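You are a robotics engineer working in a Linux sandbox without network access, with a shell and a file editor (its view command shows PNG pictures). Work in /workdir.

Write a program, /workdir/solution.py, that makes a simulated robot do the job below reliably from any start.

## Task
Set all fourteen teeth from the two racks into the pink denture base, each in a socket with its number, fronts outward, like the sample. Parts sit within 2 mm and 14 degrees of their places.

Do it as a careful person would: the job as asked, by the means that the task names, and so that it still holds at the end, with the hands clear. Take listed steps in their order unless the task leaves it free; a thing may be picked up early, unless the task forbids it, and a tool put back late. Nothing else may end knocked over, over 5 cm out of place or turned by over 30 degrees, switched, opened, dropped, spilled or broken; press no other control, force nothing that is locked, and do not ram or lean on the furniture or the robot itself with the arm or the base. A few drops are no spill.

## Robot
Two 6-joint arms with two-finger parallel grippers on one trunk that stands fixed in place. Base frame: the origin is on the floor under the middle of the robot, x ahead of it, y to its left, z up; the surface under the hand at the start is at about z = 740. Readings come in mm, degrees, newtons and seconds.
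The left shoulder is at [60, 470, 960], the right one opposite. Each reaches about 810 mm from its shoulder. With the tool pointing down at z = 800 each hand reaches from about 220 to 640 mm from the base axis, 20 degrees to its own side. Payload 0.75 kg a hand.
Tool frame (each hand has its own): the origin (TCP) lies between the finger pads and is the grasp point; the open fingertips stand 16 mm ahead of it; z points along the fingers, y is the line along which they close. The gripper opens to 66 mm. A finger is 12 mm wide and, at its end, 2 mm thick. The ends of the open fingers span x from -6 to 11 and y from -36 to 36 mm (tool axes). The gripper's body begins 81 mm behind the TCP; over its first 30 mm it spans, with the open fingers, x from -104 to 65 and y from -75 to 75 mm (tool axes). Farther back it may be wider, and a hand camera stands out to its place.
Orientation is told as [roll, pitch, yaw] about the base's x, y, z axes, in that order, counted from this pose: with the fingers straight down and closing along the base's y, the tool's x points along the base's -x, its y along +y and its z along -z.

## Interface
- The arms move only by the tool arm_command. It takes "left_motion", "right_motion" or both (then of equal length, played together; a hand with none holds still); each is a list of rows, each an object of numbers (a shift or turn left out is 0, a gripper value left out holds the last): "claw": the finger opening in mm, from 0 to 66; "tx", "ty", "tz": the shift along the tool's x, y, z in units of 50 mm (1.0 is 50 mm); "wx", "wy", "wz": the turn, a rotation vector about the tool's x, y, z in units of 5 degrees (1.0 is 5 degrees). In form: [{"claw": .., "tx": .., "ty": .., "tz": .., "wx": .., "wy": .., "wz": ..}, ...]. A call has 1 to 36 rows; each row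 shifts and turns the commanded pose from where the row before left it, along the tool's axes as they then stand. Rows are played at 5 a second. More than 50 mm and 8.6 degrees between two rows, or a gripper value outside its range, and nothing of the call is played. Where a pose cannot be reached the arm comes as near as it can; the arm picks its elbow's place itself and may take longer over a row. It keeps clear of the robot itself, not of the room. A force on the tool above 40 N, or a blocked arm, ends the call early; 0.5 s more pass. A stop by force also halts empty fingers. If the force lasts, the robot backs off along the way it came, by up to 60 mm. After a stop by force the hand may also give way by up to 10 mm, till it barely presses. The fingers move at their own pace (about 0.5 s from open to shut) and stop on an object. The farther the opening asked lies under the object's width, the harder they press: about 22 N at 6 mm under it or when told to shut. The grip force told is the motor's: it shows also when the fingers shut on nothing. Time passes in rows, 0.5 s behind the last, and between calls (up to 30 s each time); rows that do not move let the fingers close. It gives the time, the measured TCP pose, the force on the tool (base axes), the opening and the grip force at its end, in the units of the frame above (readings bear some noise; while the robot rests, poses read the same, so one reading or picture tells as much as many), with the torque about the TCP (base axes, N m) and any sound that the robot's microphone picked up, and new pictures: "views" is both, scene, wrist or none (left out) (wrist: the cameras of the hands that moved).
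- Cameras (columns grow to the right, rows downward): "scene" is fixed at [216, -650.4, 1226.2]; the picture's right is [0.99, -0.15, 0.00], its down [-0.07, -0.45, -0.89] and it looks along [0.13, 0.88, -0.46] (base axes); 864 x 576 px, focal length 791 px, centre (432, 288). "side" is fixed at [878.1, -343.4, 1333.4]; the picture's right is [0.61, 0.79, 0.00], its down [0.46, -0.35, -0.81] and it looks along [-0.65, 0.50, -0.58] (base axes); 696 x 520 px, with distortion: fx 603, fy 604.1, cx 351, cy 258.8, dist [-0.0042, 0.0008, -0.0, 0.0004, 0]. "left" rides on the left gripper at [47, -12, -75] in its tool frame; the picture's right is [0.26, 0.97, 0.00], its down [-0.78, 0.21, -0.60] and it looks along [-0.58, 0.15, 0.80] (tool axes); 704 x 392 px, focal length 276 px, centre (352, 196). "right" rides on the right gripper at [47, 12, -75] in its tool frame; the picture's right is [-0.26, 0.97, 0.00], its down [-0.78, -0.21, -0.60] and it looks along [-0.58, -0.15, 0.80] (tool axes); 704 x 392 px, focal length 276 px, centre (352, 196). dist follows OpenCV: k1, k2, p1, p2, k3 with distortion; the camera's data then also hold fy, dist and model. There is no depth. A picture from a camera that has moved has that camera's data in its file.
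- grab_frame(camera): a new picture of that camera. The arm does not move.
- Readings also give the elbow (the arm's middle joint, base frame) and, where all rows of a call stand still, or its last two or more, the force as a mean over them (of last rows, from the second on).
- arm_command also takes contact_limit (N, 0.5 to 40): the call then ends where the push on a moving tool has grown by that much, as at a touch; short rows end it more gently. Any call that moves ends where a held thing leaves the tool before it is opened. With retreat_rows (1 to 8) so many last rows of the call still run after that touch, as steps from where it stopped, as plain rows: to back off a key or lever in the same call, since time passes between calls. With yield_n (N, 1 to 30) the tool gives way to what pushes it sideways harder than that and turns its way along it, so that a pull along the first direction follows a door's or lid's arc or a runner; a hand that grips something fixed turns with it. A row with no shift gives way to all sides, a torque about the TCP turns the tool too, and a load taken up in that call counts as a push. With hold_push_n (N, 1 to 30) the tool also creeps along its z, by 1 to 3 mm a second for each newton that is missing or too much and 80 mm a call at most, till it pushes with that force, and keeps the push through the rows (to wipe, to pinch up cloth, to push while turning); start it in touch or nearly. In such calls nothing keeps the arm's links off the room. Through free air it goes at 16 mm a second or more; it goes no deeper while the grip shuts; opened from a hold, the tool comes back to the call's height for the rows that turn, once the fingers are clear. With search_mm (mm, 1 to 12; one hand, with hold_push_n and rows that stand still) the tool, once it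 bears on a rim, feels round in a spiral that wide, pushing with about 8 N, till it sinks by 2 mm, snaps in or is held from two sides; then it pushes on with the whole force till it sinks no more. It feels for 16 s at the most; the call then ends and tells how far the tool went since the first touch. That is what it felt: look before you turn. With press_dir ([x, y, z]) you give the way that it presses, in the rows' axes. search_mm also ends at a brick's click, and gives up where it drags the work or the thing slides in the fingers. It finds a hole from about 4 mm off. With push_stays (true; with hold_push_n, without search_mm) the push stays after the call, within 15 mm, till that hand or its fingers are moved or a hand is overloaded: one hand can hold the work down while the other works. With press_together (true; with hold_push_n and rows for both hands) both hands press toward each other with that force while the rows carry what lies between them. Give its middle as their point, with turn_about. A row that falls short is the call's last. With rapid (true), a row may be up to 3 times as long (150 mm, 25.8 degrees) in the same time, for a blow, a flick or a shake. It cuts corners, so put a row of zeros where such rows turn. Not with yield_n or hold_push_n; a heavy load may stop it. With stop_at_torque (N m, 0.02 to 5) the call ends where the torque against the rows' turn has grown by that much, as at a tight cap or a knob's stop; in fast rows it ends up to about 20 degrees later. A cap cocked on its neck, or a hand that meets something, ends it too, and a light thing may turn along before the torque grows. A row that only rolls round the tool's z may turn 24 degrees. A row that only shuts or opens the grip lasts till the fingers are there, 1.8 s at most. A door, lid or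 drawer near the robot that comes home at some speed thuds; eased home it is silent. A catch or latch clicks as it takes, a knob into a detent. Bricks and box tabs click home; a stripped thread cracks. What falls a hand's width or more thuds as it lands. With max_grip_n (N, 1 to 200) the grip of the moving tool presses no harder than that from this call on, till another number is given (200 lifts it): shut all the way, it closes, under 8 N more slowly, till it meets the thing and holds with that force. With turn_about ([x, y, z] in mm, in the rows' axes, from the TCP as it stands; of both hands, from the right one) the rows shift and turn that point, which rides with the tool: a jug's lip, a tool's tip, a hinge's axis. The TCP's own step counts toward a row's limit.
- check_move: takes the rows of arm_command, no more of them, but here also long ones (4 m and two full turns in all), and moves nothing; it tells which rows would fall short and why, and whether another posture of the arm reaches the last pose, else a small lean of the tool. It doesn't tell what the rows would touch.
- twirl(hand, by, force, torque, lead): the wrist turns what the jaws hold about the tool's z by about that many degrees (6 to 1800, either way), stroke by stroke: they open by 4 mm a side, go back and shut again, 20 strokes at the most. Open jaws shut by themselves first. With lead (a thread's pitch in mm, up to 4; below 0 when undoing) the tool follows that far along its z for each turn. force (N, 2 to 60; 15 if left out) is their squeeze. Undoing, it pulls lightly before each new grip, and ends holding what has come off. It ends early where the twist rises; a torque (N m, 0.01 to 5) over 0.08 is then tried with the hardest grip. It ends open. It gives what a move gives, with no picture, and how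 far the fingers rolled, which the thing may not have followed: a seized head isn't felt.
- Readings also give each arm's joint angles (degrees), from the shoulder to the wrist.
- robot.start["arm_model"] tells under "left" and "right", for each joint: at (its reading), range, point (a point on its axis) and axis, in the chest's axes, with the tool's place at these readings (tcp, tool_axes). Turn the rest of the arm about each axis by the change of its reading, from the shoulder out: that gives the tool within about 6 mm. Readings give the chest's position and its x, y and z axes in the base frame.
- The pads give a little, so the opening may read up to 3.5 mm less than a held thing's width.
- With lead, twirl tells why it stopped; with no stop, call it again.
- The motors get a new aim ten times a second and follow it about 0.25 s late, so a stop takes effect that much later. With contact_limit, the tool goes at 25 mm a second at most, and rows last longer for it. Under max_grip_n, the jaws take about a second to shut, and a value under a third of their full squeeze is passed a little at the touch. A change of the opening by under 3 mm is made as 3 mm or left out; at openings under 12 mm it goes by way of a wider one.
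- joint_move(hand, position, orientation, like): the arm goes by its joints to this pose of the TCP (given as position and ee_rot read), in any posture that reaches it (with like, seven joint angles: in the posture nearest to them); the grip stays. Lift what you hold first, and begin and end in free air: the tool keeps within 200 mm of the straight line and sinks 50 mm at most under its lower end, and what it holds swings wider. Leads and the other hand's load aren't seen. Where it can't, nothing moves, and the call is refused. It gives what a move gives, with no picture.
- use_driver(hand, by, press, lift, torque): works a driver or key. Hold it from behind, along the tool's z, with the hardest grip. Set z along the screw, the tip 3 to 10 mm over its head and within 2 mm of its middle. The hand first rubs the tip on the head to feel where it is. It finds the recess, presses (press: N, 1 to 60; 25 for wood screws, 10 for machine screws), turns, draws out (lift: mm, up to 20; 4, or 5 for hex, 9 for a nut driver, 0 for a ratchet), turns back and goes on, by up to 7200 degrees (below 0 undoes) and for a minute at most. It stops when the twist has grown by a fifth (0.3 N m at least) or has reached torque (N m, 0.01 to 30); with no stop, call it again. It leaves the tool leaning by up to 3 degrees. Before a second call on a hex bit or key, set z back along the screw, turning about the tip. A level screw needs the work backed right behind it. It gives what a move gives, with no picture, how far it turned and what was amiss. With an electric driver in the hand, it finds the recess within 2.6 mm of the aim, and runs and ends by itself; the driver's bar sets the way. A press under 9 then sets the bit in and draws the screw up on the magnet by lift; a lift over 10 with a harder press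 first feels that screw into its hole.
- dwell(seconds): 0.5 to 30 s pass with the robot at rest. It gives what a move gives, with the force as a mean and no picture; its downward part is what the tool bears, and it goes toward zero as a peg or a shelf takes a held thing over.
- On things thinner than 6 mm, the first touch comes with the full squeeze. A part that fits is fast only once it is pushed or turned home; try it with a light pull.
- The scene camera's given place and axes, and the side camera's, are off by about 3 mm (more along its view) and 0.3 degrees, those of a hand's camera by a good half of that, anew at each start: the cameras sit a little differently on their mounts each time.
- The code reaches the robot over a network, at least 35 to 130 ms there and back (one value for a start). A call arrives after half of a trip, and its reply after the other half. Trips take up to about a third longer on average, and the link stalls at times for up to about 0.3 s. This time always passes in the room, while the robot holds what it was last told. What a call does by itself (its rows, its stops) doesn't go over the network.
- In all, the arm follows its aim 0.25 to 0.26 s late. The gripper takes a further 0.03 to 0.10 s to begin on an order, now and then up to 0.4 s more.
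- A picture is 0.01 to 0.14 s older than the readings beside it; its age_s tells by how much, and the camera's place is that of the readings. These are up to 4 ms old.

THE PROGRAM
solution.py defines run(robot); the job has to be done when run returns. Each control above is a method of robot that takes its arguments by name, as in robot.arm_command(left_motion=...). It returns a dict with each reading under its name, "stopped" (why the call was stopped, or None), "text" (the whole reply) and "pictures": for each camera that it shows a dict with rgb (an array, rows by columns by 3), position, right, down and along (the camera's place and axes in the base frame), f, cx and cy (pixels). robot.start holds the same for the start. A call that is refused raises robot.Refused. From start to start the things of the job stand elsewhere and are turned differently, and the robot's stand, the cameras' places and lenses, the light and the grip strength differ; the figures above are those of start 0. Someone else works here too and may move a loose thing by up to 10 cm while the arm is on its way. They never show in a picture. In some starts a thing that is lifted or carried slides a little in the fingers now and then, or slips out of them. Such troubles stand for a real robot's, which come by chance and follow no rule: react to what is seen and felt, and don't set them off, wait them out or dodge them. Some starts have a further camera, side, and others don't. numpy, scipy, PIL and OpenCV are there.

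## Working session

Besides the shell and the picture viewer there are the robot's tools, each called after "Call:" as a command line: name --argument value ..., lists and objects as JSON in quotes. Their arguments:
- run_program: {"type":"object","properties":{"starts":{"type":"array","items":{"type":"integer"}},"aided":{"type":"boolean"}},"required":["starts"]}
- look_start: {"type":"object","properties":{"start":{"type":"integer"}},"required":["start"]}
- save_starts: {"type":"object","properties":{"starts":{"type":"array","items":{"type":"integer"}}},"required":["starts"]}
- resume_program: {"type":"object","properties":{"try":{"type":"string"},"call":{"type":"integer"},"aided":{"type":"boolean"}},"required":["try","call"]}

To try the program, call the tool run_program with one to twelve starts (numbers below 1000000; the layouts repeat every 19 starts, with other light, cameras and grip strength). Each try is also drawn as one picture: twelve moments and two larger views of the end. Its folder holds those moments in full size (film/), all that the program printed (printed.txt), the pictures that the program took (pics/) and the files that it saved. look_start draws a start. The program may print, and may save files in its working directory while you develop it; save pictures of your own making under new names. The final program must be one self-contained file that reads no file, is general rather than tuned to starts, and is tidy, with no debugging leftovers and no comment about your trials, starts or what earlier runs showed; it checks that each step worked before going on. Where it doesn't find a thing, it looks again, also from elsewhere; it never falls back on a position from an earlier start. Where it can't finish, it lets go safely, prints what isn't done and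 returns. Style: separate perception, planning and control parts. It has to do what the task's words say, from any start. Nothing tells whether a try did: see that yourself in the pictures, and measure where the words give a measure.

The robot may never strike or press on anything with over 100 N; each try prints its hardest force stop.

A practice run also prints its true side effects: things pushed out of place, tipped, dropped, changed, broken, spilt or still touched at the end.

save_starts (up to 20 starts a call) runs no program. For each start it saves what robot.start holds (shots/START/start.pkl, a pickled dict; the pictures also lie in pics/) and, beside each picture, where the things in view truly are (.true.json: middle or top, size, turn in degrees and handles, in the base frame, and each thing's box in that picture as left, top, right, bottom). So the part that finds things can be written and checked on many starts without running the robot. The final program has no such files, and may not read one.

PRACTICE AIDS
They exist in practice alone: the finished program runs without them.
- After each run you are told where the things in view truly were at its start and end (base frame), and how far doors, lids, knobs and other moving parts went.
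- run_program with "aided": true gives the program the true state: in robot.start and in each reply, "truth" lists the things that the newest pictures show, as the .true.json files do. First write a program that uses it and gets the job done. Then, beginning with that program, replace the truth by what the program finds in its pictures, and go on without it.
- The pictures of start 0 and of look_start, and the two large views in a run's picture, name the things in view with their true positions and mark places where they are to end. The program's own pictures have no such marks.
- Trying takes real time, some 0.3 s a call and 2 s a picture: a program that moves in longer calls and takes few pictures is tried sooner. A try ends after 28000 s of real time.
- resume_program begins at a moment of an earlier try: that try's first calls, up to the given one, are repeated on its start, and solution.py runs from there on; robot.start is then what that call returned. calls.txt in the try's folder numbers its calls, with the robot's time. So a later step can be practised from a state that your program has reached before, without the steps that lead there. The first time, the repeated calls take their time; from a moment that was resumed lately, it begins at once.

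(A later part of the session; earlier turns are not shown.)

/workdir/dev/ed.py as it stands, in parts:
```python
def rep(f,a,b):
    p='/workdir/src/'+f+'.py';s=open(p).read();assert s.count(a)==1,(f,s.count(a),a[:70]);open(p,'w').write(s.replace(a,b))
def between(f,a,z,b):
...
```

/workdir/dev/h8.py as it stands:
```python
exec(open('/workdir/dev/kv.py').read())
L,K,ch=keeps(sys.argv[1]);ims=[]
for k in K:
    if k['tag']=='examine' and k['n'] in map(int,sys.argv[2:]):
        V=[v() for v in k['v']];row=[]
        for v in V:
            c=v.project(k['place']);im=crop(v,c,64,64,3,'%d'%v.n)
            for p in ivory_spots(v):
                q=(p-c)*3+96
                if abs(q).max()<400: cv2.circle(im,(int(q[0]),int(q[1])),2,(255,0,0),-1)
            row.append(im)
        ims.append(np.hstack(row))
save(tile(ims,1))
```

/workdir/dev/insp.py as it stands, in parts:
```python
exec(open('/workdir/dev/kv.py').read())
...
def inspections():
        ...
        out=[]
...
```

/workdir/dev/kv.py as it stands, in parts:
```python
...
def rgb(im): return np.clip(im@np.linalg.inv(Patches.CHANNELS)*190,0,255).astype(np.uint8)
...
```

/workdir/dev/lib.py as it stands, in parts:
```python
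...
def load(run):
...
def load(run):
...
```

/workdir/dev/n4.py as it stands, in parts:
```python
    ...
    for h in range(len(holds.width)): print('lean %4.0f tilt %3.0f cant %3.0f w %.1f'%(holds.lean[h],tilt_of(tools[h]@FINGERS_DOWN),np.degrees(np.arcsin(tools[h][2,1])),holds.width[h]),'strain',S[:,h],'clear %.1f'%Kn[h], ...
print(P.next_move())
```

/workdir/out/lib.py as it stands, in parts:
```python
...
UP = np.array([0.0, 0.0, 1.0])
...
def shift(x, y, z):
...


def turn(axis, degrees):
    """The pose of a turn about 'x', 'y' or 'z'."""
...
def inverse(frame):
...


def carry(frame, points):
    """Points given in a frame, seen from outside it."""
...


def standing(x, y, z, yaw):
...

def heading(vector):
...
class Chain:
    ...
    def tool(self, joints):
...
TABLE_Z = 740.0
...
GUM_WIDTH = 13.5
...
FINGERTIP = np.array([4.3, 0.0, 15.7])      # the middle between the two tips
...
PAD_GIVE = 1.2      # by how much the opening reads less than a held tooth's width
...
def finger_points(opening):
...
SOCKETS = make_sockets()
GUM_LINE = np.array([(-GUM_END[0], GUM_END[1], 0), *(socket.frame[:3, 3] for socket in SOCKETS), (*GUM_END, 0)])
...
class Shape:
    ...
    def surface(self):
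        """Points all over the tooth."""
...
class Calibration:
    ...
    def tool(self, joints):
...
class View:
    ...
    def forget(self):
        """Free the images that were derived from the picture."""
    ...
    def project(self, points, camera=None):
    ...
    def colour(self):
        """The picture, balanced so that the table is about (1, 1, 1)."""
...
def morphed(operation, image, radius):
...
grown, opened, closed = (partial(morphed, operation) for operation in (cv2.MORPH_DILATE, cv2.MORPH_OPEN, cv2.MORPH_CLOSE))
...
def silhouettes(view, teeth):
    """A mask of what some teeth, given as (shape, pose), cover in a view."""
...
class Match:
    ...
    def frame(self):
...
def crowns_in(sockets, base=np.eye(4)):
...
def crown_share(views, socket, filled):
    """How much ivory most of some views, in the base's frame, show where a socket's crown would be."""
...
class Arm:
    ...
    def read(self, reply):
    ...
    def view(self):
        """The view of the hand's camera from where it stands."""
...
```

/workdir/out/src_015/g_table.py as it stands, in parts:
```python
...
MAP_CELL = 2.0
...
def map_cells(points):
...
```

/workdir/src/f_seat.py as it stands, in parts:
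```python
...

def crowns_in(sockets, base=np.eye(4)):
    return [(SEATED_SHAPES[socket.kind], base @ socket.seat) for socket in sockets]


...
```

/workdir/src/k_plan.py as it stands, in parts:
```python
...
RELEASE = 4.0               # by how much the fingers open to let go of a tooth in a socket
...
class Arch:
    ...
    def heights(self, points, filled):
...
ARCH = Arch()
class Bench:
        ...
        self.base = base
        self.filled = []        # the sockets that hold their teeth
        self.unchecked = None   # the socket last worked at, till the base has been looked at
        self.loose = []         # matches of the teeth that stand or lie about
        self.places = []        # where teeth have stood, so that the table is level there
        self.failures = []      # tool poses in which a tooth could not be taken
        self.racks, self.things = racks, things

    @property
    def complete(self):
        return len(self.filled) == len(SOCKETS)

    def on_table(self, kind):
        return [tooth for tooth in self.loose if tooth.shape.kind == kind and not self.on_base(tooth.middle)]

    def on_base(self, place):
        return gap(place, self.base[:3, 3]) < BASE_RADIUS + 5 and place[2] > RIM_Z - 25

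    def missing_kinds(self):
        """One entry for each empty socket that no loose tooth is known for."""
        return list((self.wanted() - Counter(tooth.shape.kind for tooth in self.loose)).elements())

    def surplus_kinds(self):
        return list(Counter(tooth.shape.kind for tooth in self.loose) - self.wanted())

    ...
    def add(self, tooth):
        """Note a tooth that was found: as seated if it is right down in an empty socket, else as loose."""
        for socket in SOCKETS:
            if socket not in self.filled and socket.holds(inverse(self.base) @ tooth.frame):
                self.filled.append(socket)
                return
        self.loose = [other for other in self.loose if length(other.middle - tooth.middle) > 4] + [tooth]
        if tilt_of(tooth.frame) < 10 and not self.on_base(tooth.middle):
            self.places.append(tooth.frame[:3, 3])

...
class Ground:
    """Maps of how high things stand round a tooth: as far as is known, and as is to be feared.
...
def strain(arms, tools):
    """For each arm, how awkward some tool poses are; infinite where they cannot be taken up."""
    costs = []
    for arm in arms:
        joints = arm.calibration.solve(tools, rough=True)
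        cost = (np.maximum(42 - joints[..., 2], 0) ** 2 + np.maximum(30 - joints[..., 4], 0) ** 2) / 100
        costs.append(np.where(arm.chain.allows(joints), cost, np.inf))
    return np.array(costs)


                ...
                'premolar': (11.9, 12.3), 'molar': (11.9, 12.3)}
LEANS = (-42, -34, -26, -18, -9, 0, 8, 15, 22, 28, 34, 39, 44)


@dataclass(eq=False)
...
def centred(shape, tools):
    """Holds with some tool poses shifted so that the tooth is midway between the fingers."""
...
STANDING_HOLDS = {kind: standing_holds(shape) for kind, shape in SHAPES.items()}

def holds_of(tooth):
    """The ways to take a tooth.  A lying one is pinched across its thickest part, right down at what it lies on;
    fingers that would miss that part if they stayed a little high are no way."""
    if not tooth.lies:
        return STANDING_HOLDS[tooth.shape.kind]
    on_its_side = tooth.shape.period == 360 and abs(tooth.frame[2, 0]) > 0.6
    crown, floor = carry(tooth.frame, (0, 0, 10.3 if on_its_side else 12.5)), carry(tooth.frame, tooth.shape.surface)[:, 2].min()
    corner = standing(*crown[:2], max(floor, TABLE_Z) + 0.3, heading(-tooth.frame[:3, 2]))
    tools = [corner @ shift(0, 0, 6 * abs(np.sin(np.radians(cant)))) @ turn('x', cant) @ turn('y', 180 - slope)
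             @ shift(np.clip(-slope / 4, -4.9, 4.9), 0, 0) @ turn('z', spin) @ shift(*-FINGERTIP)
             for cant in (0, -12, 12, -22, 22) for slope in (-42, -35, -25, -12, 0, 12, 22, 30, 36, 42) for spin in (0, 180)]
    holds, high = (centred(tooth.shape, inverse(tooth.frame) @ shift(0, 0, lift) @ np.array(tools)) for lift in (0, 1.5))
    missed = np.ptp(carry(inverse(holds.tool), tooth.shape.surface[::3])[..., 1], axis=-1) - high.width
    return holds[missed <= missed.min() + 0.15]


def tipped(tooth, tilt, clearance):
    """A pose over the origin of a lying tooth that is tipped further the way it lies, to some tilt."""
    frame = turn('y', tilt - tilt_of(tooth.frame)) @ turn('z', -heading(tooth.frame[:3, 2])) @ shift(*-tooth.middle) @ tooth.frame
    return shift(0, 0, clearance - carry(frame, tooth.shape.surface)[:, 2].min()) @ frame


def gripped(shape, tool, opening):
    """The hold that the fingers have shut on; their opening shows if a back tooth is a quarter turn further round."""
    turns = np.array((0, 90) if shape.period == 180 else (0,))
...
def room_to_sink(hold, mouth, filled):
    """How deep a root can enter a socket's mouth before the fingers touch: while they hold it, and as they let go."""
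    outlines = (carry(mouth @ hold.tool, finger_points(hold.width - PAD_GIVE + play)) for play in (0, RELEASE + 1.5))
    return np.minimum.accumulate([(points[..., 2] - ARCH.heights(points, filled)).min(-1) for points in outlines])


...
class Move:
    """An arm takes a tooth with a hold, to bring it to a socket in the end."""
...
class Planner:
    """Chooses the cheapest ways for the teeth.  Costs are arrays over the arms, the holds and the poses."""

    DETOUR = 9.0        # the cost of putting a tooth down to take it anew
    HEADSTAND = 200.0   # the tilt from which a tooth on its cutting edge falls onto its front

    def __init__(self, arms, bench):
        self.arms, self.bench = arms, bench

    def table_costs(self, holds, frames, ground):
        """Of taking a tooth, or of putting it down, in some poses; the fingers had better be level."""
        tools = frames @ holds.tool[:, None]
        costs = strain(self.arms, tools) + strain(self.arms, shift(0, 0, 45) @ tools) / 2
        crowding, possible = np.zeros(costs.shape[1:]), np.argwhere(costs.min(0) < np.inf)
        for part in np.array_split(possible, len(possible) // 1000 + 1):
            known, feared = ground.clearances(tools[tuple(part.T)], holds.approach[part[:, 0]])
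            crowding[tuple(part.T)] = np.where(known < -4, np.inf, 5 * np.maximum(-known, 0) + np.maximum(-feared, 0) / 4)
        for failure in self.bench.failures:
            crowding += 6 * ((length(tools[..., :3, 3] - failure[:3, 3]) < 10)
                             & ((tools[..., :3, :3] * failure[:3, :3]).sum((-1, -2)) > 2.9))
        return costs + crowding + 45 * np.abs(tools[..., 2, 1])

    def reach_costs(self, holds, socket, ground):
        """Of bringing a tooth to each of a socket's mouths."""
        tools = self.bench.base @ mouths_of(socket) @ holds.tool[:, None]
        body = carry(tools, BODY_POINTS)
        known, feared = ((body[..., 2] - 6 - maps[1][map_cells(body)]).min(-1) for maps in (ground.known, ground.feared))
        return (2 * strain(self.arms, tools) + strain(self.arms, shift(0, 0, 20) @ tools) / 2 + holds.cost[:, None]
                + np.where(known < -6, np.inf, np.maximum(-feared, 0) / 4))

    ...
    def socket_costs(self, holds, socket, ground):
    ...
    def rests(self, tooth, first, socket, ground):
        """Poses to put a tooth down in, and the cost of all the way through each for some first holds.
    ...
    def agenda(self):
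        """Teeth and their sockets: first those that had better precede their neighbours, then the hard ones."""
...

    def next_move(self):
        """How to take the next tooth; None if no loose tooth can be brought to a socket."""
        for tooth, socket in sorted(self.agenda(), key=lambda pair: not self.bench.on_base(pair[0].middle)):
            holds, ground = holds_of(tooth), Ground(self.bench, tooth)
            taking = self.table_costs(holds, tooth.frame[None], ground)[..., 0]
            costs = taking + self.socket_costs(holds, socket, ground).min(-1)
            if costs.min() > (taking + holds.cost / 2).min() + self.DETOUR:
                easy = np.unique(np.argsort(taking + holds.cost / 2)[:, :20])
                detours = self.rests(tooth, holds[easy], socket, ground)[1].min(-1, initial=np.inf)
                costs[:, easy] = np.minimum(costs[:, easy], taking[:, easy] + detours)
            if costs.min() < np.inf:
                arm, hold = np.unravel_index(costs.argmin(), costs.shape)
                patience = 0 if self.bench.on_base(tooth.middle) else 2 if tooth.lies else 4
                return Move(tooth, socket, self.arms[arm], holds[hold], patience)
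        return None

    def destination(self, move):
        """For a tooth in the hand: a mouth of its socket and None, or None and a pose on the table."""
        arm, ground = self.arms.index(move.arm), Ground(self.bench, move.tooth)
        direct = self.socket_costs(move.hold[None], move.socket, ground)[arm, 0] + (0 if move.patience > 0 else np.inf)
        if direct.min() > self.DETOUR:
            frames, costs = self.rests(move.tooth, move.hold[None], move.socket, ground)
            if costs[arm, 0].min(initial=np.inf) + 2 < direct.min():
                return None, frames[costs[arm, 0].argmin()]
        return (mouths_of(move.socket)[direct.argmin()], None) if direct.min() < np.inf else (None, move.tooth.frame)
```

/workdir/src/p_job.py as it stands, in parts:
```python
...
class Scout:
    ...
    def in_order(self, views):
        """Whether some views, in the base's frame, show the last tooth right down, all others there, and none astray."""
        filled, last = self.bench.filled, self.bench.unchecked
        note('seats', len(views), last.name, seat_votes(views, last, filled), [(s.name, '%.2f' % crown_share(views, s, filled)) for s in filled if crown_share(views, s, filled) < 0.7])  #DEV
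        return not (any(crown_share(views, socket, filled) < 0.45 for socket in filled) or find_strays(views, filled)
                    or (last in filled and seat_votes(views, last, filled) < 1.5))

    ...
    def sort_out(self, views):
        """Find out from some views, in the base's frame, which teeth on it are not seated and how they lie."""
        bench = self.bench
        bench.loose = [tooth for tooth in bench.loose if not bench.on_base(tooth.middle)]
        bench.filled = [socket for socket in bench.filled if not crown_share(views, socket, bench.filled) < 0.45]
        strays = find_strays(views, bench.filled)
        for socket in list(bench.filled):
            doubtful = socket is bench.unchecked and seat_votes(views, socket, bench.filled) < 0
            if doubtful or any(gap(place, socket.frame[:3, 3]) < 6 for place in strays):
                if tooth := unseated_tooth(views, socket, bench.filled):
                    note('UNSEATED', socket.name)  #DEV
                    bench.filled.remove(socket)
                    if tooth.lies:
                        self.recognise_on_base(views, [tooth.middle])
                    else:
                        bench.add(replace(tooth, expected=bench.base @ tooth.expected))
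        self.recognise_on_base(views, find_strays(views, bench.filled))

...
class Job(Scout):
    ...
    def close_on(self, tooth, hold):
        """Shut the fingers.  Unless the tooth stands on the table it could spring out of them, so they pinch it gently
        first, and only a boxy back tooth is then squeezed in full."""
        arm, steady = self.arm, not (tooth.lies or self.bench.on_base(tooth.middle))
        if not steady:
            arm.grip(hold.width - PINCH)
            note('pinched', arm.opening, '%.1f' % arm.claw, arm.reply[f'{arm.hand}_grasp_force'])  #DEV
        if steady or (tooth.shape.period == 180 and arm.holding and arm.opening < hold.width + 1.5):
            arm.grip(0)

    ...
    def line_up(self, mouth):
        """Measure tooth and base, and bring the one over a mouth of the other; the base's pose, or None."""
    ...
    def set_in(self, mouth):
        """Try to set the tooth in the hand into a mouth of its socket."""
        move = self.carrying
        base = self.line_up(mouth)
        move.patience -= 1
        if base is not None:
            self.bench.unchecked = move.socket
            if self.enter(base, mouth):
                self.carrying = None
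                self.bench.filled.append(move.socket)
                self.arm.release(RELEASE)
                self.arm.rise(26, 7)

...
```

```bash
cd /workdir; cat dev/j7.py; cat dev/m11.py; cat dev/lib.py | head -40; ls -la out/insp.pkl; df -h /workdir | tail -1
```

```text
exec(open('/workdir/dev/kv.py').read())
S={s.name:s for s in SOCKETS};out=[]
for run in sys.argv[1:]:
  L,K,ch=keeps(run)
  for k in K:
    if k['tag']=='inspect':
      f=[S[n] for n in k['filled']];V=[]
      for v,b in zip(k['v'],k['bases']):
          v=v();B=track_base(v,levelled(b),f)
          if B is None: print('lost',run,v.n);continue
          tb=[t for t in L[v.n]['truth'] if 'base' in t['name']]
          T=[(t['name'],carry(inverse(standing(*tb[0]['centre'][:2],RIM_Z,tb[0]['yaw'])),t['centre']),t['tilt']) for t in L[v.n]['truth'] if t['name'] in SHAPES] if tb else []
          V.append(dict(p=dict(L[v.n]['pictures']['left' if v.calibration.chain.shoulder[1]>0 else 'right']),cal=v.calibration,j=v.joints,o=v.opening,B=B,n=v.n,T=[t for t in T if length(t[1][:2])<56]))
      out.append((run,k['filled'],V))
for o in out:
    for d in o[2]: d['cal']=(d['cal'].chain.__dict__,d['cal'].nominal_mount,d['cal'].values)
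pickle.dump(out,open('/workdir/out/insp.pkl','wb'))
exec(open('/workdir/dev/insp.py').read())
note=print
t0=time.time();H=[]
for run,f,V,seated,astray in inspections():
    if not f or not V: continue
    for s in f:
        if s is f[-1] or s not in seated:
            h=[overhang(v,s,f) for v in V];ok=s in seated
            if ok: H+=h
            if not ok or max(h)>4:
                print(run,V[0].n,s.name,ok,np.round(h,1))
                if len(V)>2 or V[0].n==225:
                    t=time.time();m=unseated_tooth(V,s,f);print('    ->',None if m is None else (m.middle,tilt_of(m.frame)),astray,'%.0fs'%(time.time()-t))
    for v in V: v.forget()
print(np.percentile(H,[50,90,95,99,100]))
exec(open('/workdir/out/lib.py').read())
import pickle,sys,time
np.set_printoptions(suppress=True,linewidth=220,precision=2,formatter={'float':lambda v:'%.2f'%v})
def load(run):
    L=[]
    with open(f'/workdir/runs/{run}/log.pkl','rb') as f:
        while 1:
            try: L.append(pickle.load(f))
            except EOFError: return L
class Pic(dict):
    def __getitem__(s,k):
        v=dict.__getitem__(s,k);return cv2.imdecode(v,1) if k=='rgb' and v.ndim<3 else v
_load=load
def load(run):
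    L=_load(run)
    for r in L: r['pictures']={c:Pic(p) for c,p in r['pictures'].items()}
    return L
def save(im,name='a',k=1): cv2.imwrite(f'/workdir/out/{name}.png',cv2.resize(np.ascontiguousarray(im),None,fx=k,fy=k,interpolation=cv2.INTER_CUBIC)[...,::-1] if im.ndim==3 else im)
def tile(ims,cols):
    h=max(i.shape[0] for i in ims);w=max(i.shape[1] for i in ims);W=np.zeros((h*((len(ims)+cols-1)//cols),w*cols,3),np.uint8)
    for k,i in enumerate(ims): W[k//cols*h:k//cols*h+i.shape[0],k%cols*w:k%cols*w+i.shape[1]]=i
    return W
class Fake:
    def __init__(s,start): s.start=start
-rw-r--r-- 1 agent agent 168338788 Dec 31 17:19 out/insp.pkl
/dev/vda        252G   11G   71G  13% /
```

```bash
cd /workdir; export OMP_NUM_THREADS=1; cat dev/insp.py; cp out/insp.pkl out/insp_old.pkl; timeout 550 python3 dev/j7.py 016_start12 016_start3 016_start1901 016_start1906 016_start3802 015_start12 015_start3; cp out/insp.pkl out/insp16.pkl
```

```text
exec(open('/workdir/dev/kv.py').read())
S={s.name:s for s in SOCKETS}
def inspections():
    for run,fl,V in pickle.load(open('/workdir/out/insp.pkl','rb')):
        out=[]
        for d in V:
            ch=Chain.__new__(Chain);ch.__dict__=d['cal'][0];c=Calibration(ch,d['cal'][1]);c.values=d['cal'][2];v=View(Pic(d['p']),c,d['j'],d['o']).from_frame(d['B']);v.n=d['n'];v.T=d['T'];out.append(v)
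        if out:
            T=sum([v.T for v in out],[]);seated=[s for s in SOCKETS if any(gap(t[1],s.frame[:3,3])<2.2 and t[1][2]<RIM_Z*0+2.6 and t[2]<8 for t in T)]
            astray=[t for t in out[0].T if not any(gap(t[1],s.frame[:3,3])<2.2 and t[1][2]<2.6 and t[2]<8 for s in SOCKETS) and t[1][2]>-25]
            yield run,[S[n] for n in fl],out,seated,astray
```

```bash
cd /workdir; export OMP_NUM_THREADS=1; cat > dev/n5.py <<'E'
exec(open('/workdir/dev/insp.py').read())
def gum_mask(view):
    gum = np.zeros(view.rgb.shape[:2], np.uint8)
    pads = GUM_LINE[:, None] + carry(turn('z', np.arange(0, 360, 45)), (GUM_WIDTH / 2 - 1, 0, -0.5))
    for part in [*np.hstack([pads[1:], pads[:-1]]), GUM_LINE[2:-2]]:
        cv2.fillConvexPoly(gum, cv2.convexHull(view.project(np.vstack([part, part - 5 * UP])).astype(np.int32)), 1)
    return gum > view.finger_mask
R=[]
for run,f,V,seated,astray in inspections():
    if astray or not V: continue
    G=[gum_mask(v) for v in V]
    for s in SOCKETS:
        if s not in f and s not in seated and not any(o in f for o in SOCKETS[max(SOCKETS.index(s)-1,0):SOCKETS.index(s)+2]): continue
        sh=[];others=crowns_in(o for o in seated if o is not s)
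        for v,g in zip(V,G):
            core=morphed(cv2.MORPH_ERODE, silhouettes(v, crowns_in([s])), 2) > grown(silhouettes(v, others), 1);core&=g
            r,gr,_=v.colour[core].T+.04
            if core.sum()>=10: sh.append([np.mean(r<k*gr) for k in(1.2,1.3,1.4)]+[core.sum()])
        R.append((run,V[0].n,s.name,s in seated,np.array(sh),crown_share(V,s,seated)))
    for v in V: v.forget()
pickle.dump(R,open('out/n5.pkl','wb'))
for there in(True,False):
    S_=[r for r in R if r[3]==there];print(there,len(S_),'no info',sum(len(r[4])==0 for r in S_),'old nan',sum(np.isnan(r[5]) for r in S_))
    A=np.vstack([r[4] for r in S_ if len(r[4])]);print('single',np.percentile(A,[0,1,5,50,95,99,100],axis=0).T)
    print('agg',np.percentile([np.average(r[4][:,:3],0,r[4][:,3]) for r in S_ if len(r[4])],[0,1,5,50,95,99,100],axis=0).T)
    print('old',np.nanpercentile([r[5] for r in S_],[0,1,5,50,95,99,100]))
E
timeout 570 python3 dev/n5.py
```

```text
True 478 no info 0 old nan 0
single [[0.00 0.00 0.07 0.80 1.00 1.00 1.00]
 [0.00 0.09 0.41 0.95 1.00 1.00 1.00]
 [0.14 0.42 0.71 1.00 1.00 1.00 1.00]
 [10.00 16.46 36.00 117.00 525.40 694.08 852.00]]
agg [[0.09 0.20 0.37 0.81 0.97 1.00 1.00]
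 [0.43 0.48 0.66 0.93 1.00 1.00 1.00]
 [0.54 0.71 0.82 0.98 1.00 1.00 1.00]]
old [0.42 0.53 0.75 0.98 1.00 1.00 1.00]
False 187 no info 0 old nan 0
single [[0.00 0.00 0.00 0.00 0.03 0.16 0.24]
 [0.00 0.00 0.00 0.00 0.12 0.28 0.39]
 [0.00 0.00 0.00 0.00 0.27 0.38 0.53]
 [14.00 35.82 54.00 159.00 494.30 653.90 743.00]]
agg [[0.00 0.00 0.00 0.00 0.03 0.11 0.13]
 [0.00 0.00 0.00 0.00 0.12 0.18 0.23]
 [0.00 0.00 0.00 0.02 0.23 0.30 0.30]]
old [0.00 0.00 0.00 0.00 0.00 0.01 0.02]
```

```bash
cd /workdir; export OMP_NUM_THREADS=1; rm -rf out/src_016; cp -r src out/src_016; cat > dev/e1.py <<'E'
exec(open('/workdir/dev/ed.py').read())
k='src/k_plan.py';p='src/p_job.py'
rep(k,"""    outlines = (carry(mouth @ hold.tool, finger_points(hold.width - PAD_GIVE + play)) for play in (0, RELEASE + 1.5))
    return np.minimum.accumulate([(points[..., 2] - ARCH.heights(points, filled)).min(-1) for points in outlines])
""","""    outlines = (carry(mouth @ hold.tool, finger_points(hold.width - PAD_GIVE + play)) for play in (0, 3, RELEASE + 1.5))
    return np.minimum.accumulate([(points[..., 2] - ARCH.heights(points, filled)).min(-1) for points in outlines])[1:]
""")
rep(k,"""            if socket not in self.filled and socket.holds(inverse(self.base) @ tooth.frame):""",
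"""            if socket not in self.filled and socket.kind == tooth.shape.kind and socket.holds(inverse(self.base) @ tooth.frame):""")
rep(k,"""(np.maximum(42 - joints[..., 2], 0) ** 2 + np.maximum(30 - joints[..., 4], 0) ** 2) / 100""",
"""np.maximum(45 - joints[..., 2], 0) ** 2 / 70 + np.maximum(30 - joints[..., 4], 0) ** 2 / 100""")
rep(k,"""                + np.where(known < -6, np.inf, np.maximum(-feared, 0) / 4))""",
"""                + np.where((known < -6) | (np.abs(holds.lean)[:, None] > MOST_LEAN), np.inf, np.maximum(-feared, 0) / 4))""")
rep(k,"""LEANS = (-42, -34, -26, -18, -9, 0, 8, 15, 22, 28, 34, 39, 44)
""","""LEANS = (-42, -34, -26, -18, -9, 0, 8, 15, 22, 28, 34, 39, 44)
MOST_LEAN = 55      # beyond this the camera is too low to see the sockets
""")
rep(k,"""    @property
    def cost(self):
        return (np.abs(self.lean - 8) / 12 + self.skew / 5 + 3.0 * self.blind + 2.0 * self.rolling
                + 4.0 * (self.blind & self.rolling))
""","""    @property
    def lengthwise(self):
        return np.abs(self.tool[..., 2, 1]) > 0.7

    @property
    def cost(self):
        return np.where(self.lengthwise, 40, np.abs(self.lean - 8) / 12 + self.skew / 5 + 3.0 * self.blind
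                        + 2.0 * self.rolling + 4.0 * (self.blind & self.rolling))
""")
between(k,'def holds_of(tooth):','def tipped(','''def holds_of(tooth):
    """The ways to take a tooth.

    A lying one is pinched right down at what it lies on: across its thickest part, unless the fingers would
    miss that if they stayed a little high; or from end to end, which serves to get it out of a corner.
    """
    if not tooth.lies:
        return STANDING_HOLDS[tooth.shape.kind]
    floor = max(carry(tooth.frame, tooth.shape.surface)[:, 2].min(), TABLE_Z)

    def pinches(height, yaw, cants, lift=0.0):
        place = standing(*carry(tooth.frame, (0, 0, height))[:2], floor + 0.3 + lift, heading(-tooth.frame[:3, 2]) + yaw)
        return centred(tooth.shape, inverse(tooth.frame) @ place @ np.array([
            shift(0, 0, 6 * abs(np.sin(np.radians(cant)))) @ turn('x', cant) @ turn('y', 180 - slope)
            @ shift(np.clip(-slope / 4, -4.9, 4.9), 0, 0) @ turn('z', spin) @ shift(*-FINGERTIP)
            for cant in cants for slope in (-42, -35, -25, -12, 0, 12, 22, 30, 36, 42) for spin in (0, 180)]))

    on_its_side = tooth.shape.period == 360 and abs(tooth.frame[2, 0]) > 0.6
    across, high = (pinches(10.3 if on_its_side else 12.5, 0, (0, -12, 12, -22, 22), lift) for lift in (0, 1.5))
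    missed = np.ptp(carry(inverse(across.tool), tooth.shape.surface[::3])[..., 1], axis=-1) - high.width
    return across[missed <= missed.min() + 0.15] + pinches(8, 90, (0,))


''')
rep(k,"np.where(known < -4, np.inf, 5 * np.maximum(-known, 0)","np.where(known < -9, np.inf, 5 * np.maximum(-known, 0)")
between(k,'    def next_move(self):','    def destination(','''    def best_move(self, tooth, socket):
        """The cheapest way to take a tooth for a socket, and the cost of all its way there."""
        holds, ground = holds_of(tooth), Ground(self.bench, tooth)
        taking = self.table_costs(holds, tooth.frame[None], ground)[..., 0]
        costs = taking + self.socket_costs(holds, socket, ground).min(-1)
        if costs.min() > (taking + holds.cost / 2).min() + self.DETOUR:
            easy = np.unique(np.argsort(taking + holds.cost / 2)[:, :20])
            detours = self.rests(tooth, holds[easy], socket, ground)[1].min(-1, initial=np.inf)
            costs[:, easy] = np.minimum(costs[:, easy], taking[:, easy] + detours)
        arm, hold = np.unravel_index(costs.argmin(), costs.shape)
        patience = 0 if self.bench.on_base(tooth.middle) else 2 if tooth.lies else 4
        return Move(tooth, socket, self.arms[arm], holds[hold], patience), costs.min()

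    def next_move(self):
        """How to take the next tooth, leaving those that are very hard to get at till last; None if there is no way."""
        hard = [(None, np.inf)]
        for tooth, socket in sorted(self.agenda(), key=lambda pair: not self.bench.on_base(pair[0].middle)):
            move, cost = self.best_move(tooth, socket)
            if cost < self.HARD:
                return move
            hard.append((move, cost))
        return min(hard, key=lambda option: option[1])[0]

''')
rep(k,"""    HEADSTAND = 200.0 ""","""    HARD = 80.0         # the cost from which a tooth had better wait for the others to be out of its way
    HEADSTAND = 200.0 """)
s=open(p).read().replace('crown_share(views, socket, filled) < 0.45','crown_share(views, socket, filled) < NO_CROWN').replace('crown_share(views, socket, bench.filled) < 0.45','crown_share(views, socket, bench.filled) < NO_CROWN');open(p,'w').write(s)
rep('src/f_seat.py',"def crowns_in(","NO_CROWN = 0.15     # a socket is empty if less than this share of its crown's place looks like ivory\n\n\ndef crowns_in(")
rep(p,"""        base = self.line_up(mouth)
        move.patience -= 1
""","""        move.patience -= 1
        base = self.line_up(mouth)
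""")
rep(p,"if steady or (tooth.shape.period == 180 and arm.holding and arm.opening < hold.width + 1.5):","if steady or (tooth.shape.period == 180 and not hold.lengthwise and arm.holding and arm.opening < hold.width + 1.5):")
E
python3 dev/e1.py; dev/build.sh; python3 dev/n4.py 016_start1901 825 | cut -c1-150 | grep -v 'take \[inf inf\]'; python3 dev/n4.py 016_start3802 789 | cut -c1-150| grep -v 'take \[inf inf\]'; python3 dev/n4.py 016_start12 86 | cut -c1-150| grep -v 'take \[inf inf\]'
```

```text
canine [454.9 -96.  743. ] axis 149.68974308845577 tilt 79.90739759204301 x.z -0.9836189672419289 y.z -0.0422469557987784
None
central incisor [434.7  90.9 743.1] axis 146.79779175269962 tilt 81.62278241014862 x.z -0.019565581106799408 y.z 0.9891368523036259
NoneTraceback (most recent call last):
  File "/workdir/dev/e1.py", line 3, in <module>
    rep(k,"""    outlines = (carry(mouth @ hold.tool, finger_points(hold.width - PAD_GIVE + play)) for play in (0, RELEASE + 1.5))
    ~~~^^^^^^^^^^^^^^^^^^^^^^^^^^^^^^^^^^^^^^^^^^^^^^^^^^^^^^^^^^^^^^^^^^^^^^^^^^^^^^^^^^^^^^^^^^^^^^^^^^^^^^^^^^^^^^^^^^^^^^^^^^^
        return np.minimum.accumulate([(points[..., 2] - ARCH.heights(points, filled)).min(-1) for points in outlines])
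        ^^^^^^^^^^^^^^^^^^^^^^^^^^^^^^^^^^^^^^^^^^^^^^^^^^^^^^^^^^^^^^^^^^^^^^^^^^^^^^^^^^^^^^^^^^^^^^^^^^^^^^^^^^^^^^
    ""","""    outlines = (carry(mouth @ hold.tool, finger_points(hold.width - PAD_GIVE + play)) for play in (0, 3, RELEASE + 1.5))
    ^^^^^^^^^^^^^^^^^^^^^^^^^^^^^^^^^^^^^^^^^^^^^^^^^^^^^^^^^^^^^^^^^^^^^^^^^^^^^^^^^^^^^^^^^^^^^^^^^^^^^^^^^^^^^^^^^^^^^^^^^^^^^^^
        return np.minimum.accumulate([(points[..., 2] - ARCH.heights(points, filled)).min(-1) for points in outlines])[1:]
        ^^^^^^^^^^^^^^^^^^^^^^^^^^^^^^^^^^^^^^^^^^^^^^^^^^^^^^^^^^^^^^^^^^^^^^^^^^^^^^^^^^^^^^^^^^^^^^^^^^^^^^^^^^^^^^^^^^
    """)
    ^^^^
  File "<string>", line 2, in rep
FileNotFoundError: [Errno 2] No such file or directory: '/workdir/src/src/k_plan.py.py'
Traceback (most recent call last):
  File "/workdir/dev/n4.py", line 11, in <module>
    fl=[k for k in K if k['tag']=='inspect' and k['n']<=n][-1]['filled'];bench.filled=[s for s in SOCKETS if s.name in fl]
       ~~~~~~~~~~~~~~~~~~~~~~~~~~~~~~~~~~~~~~~~~~~~~~~~~~~^^^^
IndexError: list index out of range
```

```bash
cd /workdir; export OMP_NUM_THREADS=1; cat dev/ed.py; sed -i "s#k='src/k_plan.py';p='src/p_job.py'#k='k_plan';p='p_job';P_='src/p_job.py'#; s#open(p)#open(P_)#; s#open(p,'w')#open(P_,'w')#; s#'src/f_seat.py'#'f_seat'#" dev/e1.py; sed -i "s/fl=\[k for k in K if k\['tag'\]=='inspect' and k\['n'\]<=n\]\[-1\]/fl=([dict(filled=[])]+[k for k in K if k['tag']=='inspect' and k['n']<=n])[-1]/" dev/n4.py; python3 dev/e1.py; dev/build.sh; for a in "016_start1901 825" "016_start3802 789" "016_start12 86"; do python3 dev/n4.py $a | cut -c1-150 | grep -v 'take \[inf inf\]'; done
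```

```text
def rep(f,a,b):
    p='/workdir/src/'+f+'.py';s=open(p).read();assert s.count(a)==1,(f,s.count(a),a[:70]);open(p,'w').write(s.replace(a,b))
def between(f,a,z,b):
    p='/workdir/src/'+f+'.py';s=open(p).read();assert s.count(a)==1,(f,s.count(a),a[:70]);i=s.index(a);j=s.index(z,i) if z else len(s);open(p,'w').write(s[:i]+b+s[j:])
canine [454.9 -96.  743. ] axis 149.68974308845577 tilt 79.90739759204301 x.z -0.9836189672419289 y.z -0.0422469557987784
lean  -58 tilt  22 cant   0 w 6.8 strain [inf  0.] clear -7.9 take [ inf 39.3] direct [inf inf] rest [47.5 46.4]
lean   58 tilt  22 cant   0 w 6.8 strain [inf  0.] clear -8.2 take [ inf 40.9] direct [inf inf] rest [46.8 45.7]
lean  -50 tilt  30 cant   0 w 6.8 strain [inf  0.] clear -8.4 take [ inf 41.8] direct [inf inf] rest [47.  46.1]
lean  -44 tilt  36 cant   0 w 6.8 strain [inf  0.] clear -8.8 take [ inf 43.9] direct [inf inf] rest [39.4 39.4]
lean  -68 tilt  17 cant -12 w 6.9 strain [inf 1.2] clear -7.3 take [ inf 47.8] direct [inf inf] rest [62.8 61. ]
lean   68 tilt  17 cant  12 w 6.9 strain [inf 0.9] clear -7.4 take [ inf 47.8] direct [inf inf] rest [64.1 60.5]
lean  -58 tilt  25 cant -12 w 6.9 strain [inf 0.4] clear -4.4 take [ inf 31.8] direct [inf inf] rest [61.5 58.6]
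lean   58 tilt  25 cant  12 w 6.9 strain [inf 0.2] clear -5.4 take [ inf 36.7] direct [inf inf] rest [60.2 58.1]
lean  -50 tilt  32 cant -12 w 6.9 strain [2.7 0.1] clear -5.5 take [41.  37.3] direct [inf inf] rest [61.  58.3]
lean   50 tilt  32 cant  12 w 6.9 strain [1.3 0. ] clear -7.6 take [49.2 47.3] direct [inf inf] rest [37.6 37.6]
lean  -44 tilt  38 cant -12 w 6.9 strain [0.3 0. ] clear -6.0 take [39.6 39.3] direct [inf inf] rest [41.5 41.5]
lean   44 tilt  38 cant  12 w 6.9 strain [0.1 0. ] clear -7.8 take [48.6 48.5] direct [inf inf] rest [36.5 36.5]
lean  -38 tilt  43 cant -12 w 6.9 strain [0.9 0. ] clear -7.8 take [49.4 48.3] direct [inf inf] rest [40.4 40.4]
lean   38 tilt  43 cant  12 w 6.9 strain [1.2 0. ] clear -8.1 take [52.  50.6] direct [inf inf] rest [36.2 36.2]
Move(tooth=Match(shape=<__main__.Shape object at 0x7f98754c11d0>, expected=array([[  -0.1,   -0.5,   -0.8,  462.8],
       [   0.1,   -0.8,    0.5, -100.7],
       [  -1. ,    0. ,    0.1,  741.8],
       [   0. ,    0. ,    0. ,    1. ]]), hinge=array([[ 1.,  0.,  0.,  0.],
       [ 0.,  1.,  0.,  0.],
       [ 0.,  0.,  1., 10.],
       [ 0.,  0.,  0.,  1.]]), spread=(0.7, 2, 2, 25, 5, 15), change=array([ 0.1,  0.4,  0.4, -2.3, -2.1, -2.1]), offsets=array([[-0.6, -0.3],
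       [ 0.2,  0.2],
       [-0.6,  0.6]]), cost=1785.6235073049547, handicap=1.0, lead=1.531818732861046), socket=Socket(name='3 right', kind='canine', frame=array([[  0.
       [  0.8,   0.6,   0. , -16. ],
       [  0. ,   0. ,   1. ,   0. ],
       [  0. ,   0. ,   0. ,   1. ]]), rim=array([[ 17.7, -20.1,   0. ],
       [ 21.2, -15.8,   0. ],
       [ 15.7, -12.7,   0. ],
       [ 13.5, -15.4,   0. ]])), arm=<__main__.Arm object at 0x7f98754c1a90>, hold=Hold(shape=<__main__.Shape object at 0x7f98754c11d0>, tool=array([[
       [  0.2,  -1. ,   0.2,  -4.4],
       [  0.7,  -0. ,  -0.7,  14.9],
       [  0. ,   0. ,   0. ,   1. ]]), width=np.float64(6.88527057596618)), patience=2, misses=[])
central incisor [434.7  90.9 743.1] axis 146.79779175269962 tilt 81.62278241014862 x.z -0.019565581106799408 y.z 0.9891368523036259
lean  -42 tilt  42 cant  -0 w 17.0 strain [ 0. inf] clear 0.4 take [ 0. inf] direct [inf inf] rest [41.5 52. ]
lean   42 tilt  42 cant  -0 w 17.0 strain [ 0. inf] clear 0.5 take [0.2 inf] direct [inf inf] rest [41.5 44.5]
lean  -35 tilt  35 cant  -0 w 17.0 strain [ 0. inf] clear 0.4 take [ 0. inf] direct [inf inf] rest [41.5 45.8]
lean   35 tilt  35 cant  -0 w 17.0 strain [ 0. inf] clear 0.5 take [ 0. inf] direct [inf inf] rest [41.5 44.5]
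lean  -25 tilt  25 cant  -0 w 17.0 strain [ 0. inf] clear 0.4 take [ 0. inf] direct [inf inf] rest [41.5 45.5]
lean   25 tilt  25 cant   0 w 17.0 strain [ 0. inf] clear 0.5 take [ 0. inf] direct [inf inf] rest [41.5 44.5]
Move(tooth=Match(shape=<__main__.Shape object at 0x7fea2ba40050>, expected=array([[ -0.5,   0.1,  -0.8, 440.4],
       [ -0.8,  -0.1,   0.5,  86.5],
       [ -0. ,   1. ,   0.1, 741.8],
       [  0. ,   0. ,   0. ,   1. ]]), hinge=array([[ 0.,  1.,  0.,  0.],
       [-1.,  0.,  0.,  0.],
       [ 0.,  0.,  1., 10.],
       [ 0.,  0.,  0.,  1.]]), spread=(0.7, 2, 2, 25, 5, 15), change=array([-0.3, -0.7, -1.1,  0.6, -0.4, -1.2]), offsets=array([[ 1.2,  0.6],
       [-0.7,  0.3],
       [-0.4,  0.4],
       [ 0. , -0.1],
       [-1.9, -0.7],
       [ 0.6, -0.6]]), cost=11220.214938805895, handicap=1.0, lead=1.239056340996323), socket=Socket(name='1 right', kind='central incisor', frame=arr
       [  0.2,   1. ,   0. , -24. ],
       [  0. ,   0. ,   1. ,   0. ],
       [  0. ,   0. ,   0. ,   1. ]]), rim=array([[  1.8, -27.4,   0. ],
       [  8.1, -26.1,   0. ],
       [  5.6, -20.8,   0. ],
       [  2. , -21.6,   0. ]])), arm=<__main__.Arm object at 0x7fea40bf0590>, hold=Hold(shape=<__main__.Shape object at 0x7fea2ba40050>, tool=array([[
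       [ 0.6, -0.1, -0.8, 10.3],
       [ 0.1,  1. , -0.1,  9.9],
       [ 0. ,  0. ,  0. ,  1. ]]), width=np.float64(16.988337168582728)), patience=2, misses=[])
central incisor [541.9 221.2 742.1] axis -28.861240222872652 tilt 104.86141260747463 x.z -0.0844647368589725 y.z -0.9628513601662463
None
```

```bash
cd /workdir; export OMP_NUM_THREADS=1; sed -i 's/^print(P.next_move())/m=P.next_move();print(None if m is None else (m.arm.hand,m.hold.lean,m.hold.width))/' dev/n4.py; cat >> dev/n4.py <<'E'
c=map_cells(tooth.middle);i,j=int(c[0]),int(c[1]);print(MAP_CELL)
for r in range(i+14,i-15,-1): print(''.join('T' if (r,q) in set(zip(*map(lambda a:a.tolist(),map_cells(carry(tooth.frame,tooth.shape.surface[::20]))))) else '#' if bench.racks[r,q] else 'o' if bench.things[r,q] else '.' for q in range(j+25,j-26,-1)))
E
python3 dev/n4.py 016_start12 86 | cut -c1-130; python3 dev/h8.py 016_start12 86; cat src/g_table.py; python3 - <<'E'
import pickle
for t in pickle.load(open('out/lay.pkl','rb'))[12]:
    if 'rack' in t['name'] or t['tilt']>5: print(t)
E
```

```text
central incisor [541.9 221.2 742.1] axis -28.861240222872652 tilt 104.86141260747463 x.z -0.0844647368589725 y.z -0.96285136016624
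lean  130 tilt  25 cant  -0 w 7.1 strain [0.4 inf] clear -12.0 take [inf inf] direct [inf inf] rest [71.3 74.4]
lean  117 tilt  12 cant  -0 w 7.1 strain [ 0. inf] clear -12.1 take [inf inf] direct [inf inf] rest [70.8 73.8]
lean  105 tilt   0 cant  -0 w 7.1 strain [ 0. inf] clear -12.7 take [inf inf] direct [inf inf] rest [70.3 73.3]
lean -140 tilt  37 cant  12 w 7.0 strain [1.7 inf] clear -11.5 take [inf inf] direct [inf inf] rest [82.9 85.9]
lean  140 tilt  37 cant -12 w 7.0 strain [1.6 inf] clear -11.4 take [inf inf] direct [inf inf] rest [82.2 85.2]
lean -130 tilt  28 cant  12 w 7.0 strain [0.1 inf] clear -12.0 take [inf inf] direct [inf inf] rest [82.5 85.5]
lean  130 tilt  28 cant -12 w 7.0 strain [ 0. inf] clear -11.9 take [inf inf] direct [inf inf] rest [81.8 84.9]
lean -139 tilt  41 cant  22 w 7.2 strain [0.1 inf] clear -12.2 take [inf inf] direct [inf inf] rest [93.4 98.7]
lean  139 tilt  41 cant -22 w 7.2 strain [0.1 inf] clear -12.1 take [inf inf] direct [inf inf] rest [92.4 97.4]
lean  138 tilt  42 cant  -0 w 16.9 strain [ 0. inf] clear -10.6 take [inf inf] direct [inf inf] rest [ 96.9 101.8]
lean -138 tilt  42 cant   0 w 16.9 strain [ 0. inf] clear -10.5 take [inf inf] direct [inf inf] rest [ 88.7 101.7]
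lean  145 tilt  35 cant  -0 w 16.9 strain [ 0. inf] clear -10.9 take [inf inf] direct [inf inf] rest [ 96.2 100.2]
lean -145 tilt  35 cant   0 w 16.9 strain [ 0. inf] clear -10.8 take [inf inf] direct [inf inf] rest [88.7 95.3]
lean  155 tilt  25 cant  -0 w 16.9 strain [ 0. inf] clear -11.3 take [inf inf] direct [inf inf] rest [88.7 94.2]
lean -155 tilt  25 cant   0 w 16.9 strain [ 0. inf] clear -11.3 take [inf inf] direct [inf inf] rest [86.6 90.7]
lean  168 tilt  12 cant  -0 w 16.9 strain [ 0. inf] clear -12.1 take [inf inf] direct [inf inf] rest [85.7 90.7]
lean -168 tilt  12 cant   0 w 16.9 strain [ 0. inf] clear -12.1 take [inf inf] direct [inf inf] rest [85.7 88.8]
lean -180 tilt   0 cant  -0 w 16.9 strain [ 0. inf] clear -12.7 take [inf inf] direct [inf inf] rest [85.7 89.7]
lean  180 tilt   0 cant   0 w 16.9 strain [ 0. inf] clear -12.7 take [inf inf] direct [inf inf] rest [85.7 89.9]
lean -168 tilt  12 cant  -0 w 16.9 strain [ 0. inf] clear -13.1 take [inf inf] direct [inf inf] rest [85.7 90.5]
lean  168 tilt  12 cant   0 w 16.9 strain [ 0. inf] clear -13.1 take [inf inf] direct [inf inf] rest [85.7 90.8]
lean -158 tilt  22 cant  -0 w 16.9 strain [ 0. inf] clear -10.4 take [inf inf] direct [inf inf] rest [85.7 91.3]
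lean  158 tilt  22 cant   0 w 16.9 strain [ 0. inf] clear -10.6 take [inf inf] direct [inf inf] rest [85.9 90.4]
lean -150 tilt  30 cant  -0 w 16.9 strain [ 0. inf] clear -10.6 take [inf inf] direct [inf inf] rest [86.8 90.4]
lean  150 tilt  30 cant   0 w 16.9 strain [ 0. inf] clear -10.9 take [inf inf] direct [inf inf] rest [88.7 91.4]
lean -144 tilt  36 cant  -0 w 16.9 strain [ 0. inf] clear -10.8 take [inf inf] direct [inf inf] rest [ 86.8 101.9]
lean  144 tilt  36 cant   0 w 16.9 strain [ 0. inf] clear -11.1 take [inf inf] direct [inf inf] rest [ 88.7 102.1]
lean -138 tilt  42 cant  -0 w 16.9 strain [0.2 inf] clear -11.1 take [inf inf] direct [inf inf] rest [ 89.  102.5]
lean  138 tilt  42 cant   0 w 16.9 strain [0.3 inf] clear -11.4 take [inf inf] direct [inf inf] rest [ 89.4 102.5]
None
2.0
###################################################
##################################################.
###############################################....
###########################################........
#######################################............
###################################................
################################...................
############################.......................
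########################...........................
####################...............................
.###############..........T........................
...#######...............TTT.......................
..........................TTT......................
........................TTTTT......................
........................TT.T.......................
........................TTTT.......................
.......................TTTT........................
.......................TTT.........................
........................T..........................
...................................................
...................................................
...................................................
...................................................
...................................................
...................................................
...................................................
...................................................
...................................................
...................................................
# ======================================================================================
# Perception: what stands on the table
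# ======================================================================================

MAP_CELL = 2.0
MAP_CORNER = np.array([60.0, -560.0, TABLE_Z])
MAP_POINTS = MAP_CORNER + MAP_CELL * np.indices((420, 560, 1))[..., 0].transpose(1, 2, 0)


def map_cells(points):
    cells = np.clip((points[..., :2] - MAP_CORNER[:2]) / MAP_CELL + 0.5, 0, np.subtract(MAP_POINTS.shape[:2], 1))
    return tuple(np.moveaxis(cells.astype(int), -1, 0))


def shade_map(views):
    """How bright each of MAP_POINTS is in most views, as a share of the table round it; 0 if unseen."""
    layers = []
    for view in views:
        seen = view.shows(MAP_POINTS) & (gap(MAP_POINTS, view.camera[:3, 3]) < 330)
        grey = sample(view.colour.min(2), view.project(MAP_POINTS)) * seen
        table = cv2.morphologyEx(cv2.medianBlur(grey, 5), cv2.MORPH_CLOSE, np.ones((61, 61), np.uint8))
        layers.append(np.where(seen, grey / np.maximum(table, 0.6), np.inf))
        view.forget()
    middle = np.isfinite(layers).sum(0, keepdims=True) // 2
    return np.nan_to_num(np.take_along_axis(np.sort(layers, axis=0), middle, 0)[0], posinf=0).astype(np.float32)


def map_table(views):
    """Masks over MAP_POINTS of the racks, and of all else that does not look like bare table."""
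    shade = closed(shade_map(views), 1)
    racks = np.zeros(shade.shape, np.uint8)
    for outline in cv2.findContours(opened(closed(shade < 0.55, 3), 6), cv2.RETR_LIST, cv2.CHAIN_APPROX_SIMPLE)[0]:
        width, span = np.sort(cv2.minAreaRect(outline)[1]) * MAP_CELL
        if 35 < width < 68 and 130 < span < 200:
            cv2.fillConvexPoly(racks, cv2.convexHull(outline), 1)
    return racks > 0, closed(opened((shade < 0.86) & (grown(racks, 6) == 0), 3), 12) > 0


{'name': 'central incisor', 'centre': [537.0, 223.0, 743.0], 'size': [7.0, 6.0, 17.0], 'yaw': -118.0, 'tilt': 108, 'foot_top_z': [737.0, 748.0]}
{'name': 'tooth rack', 'centre': [520.0, -150.0, 746.0], 'size': [150.0, 40.0, 13.0], 'yaw': -90.0, 'tilt': 0, 'foot_top_z': [740.0, 753.0]}
```

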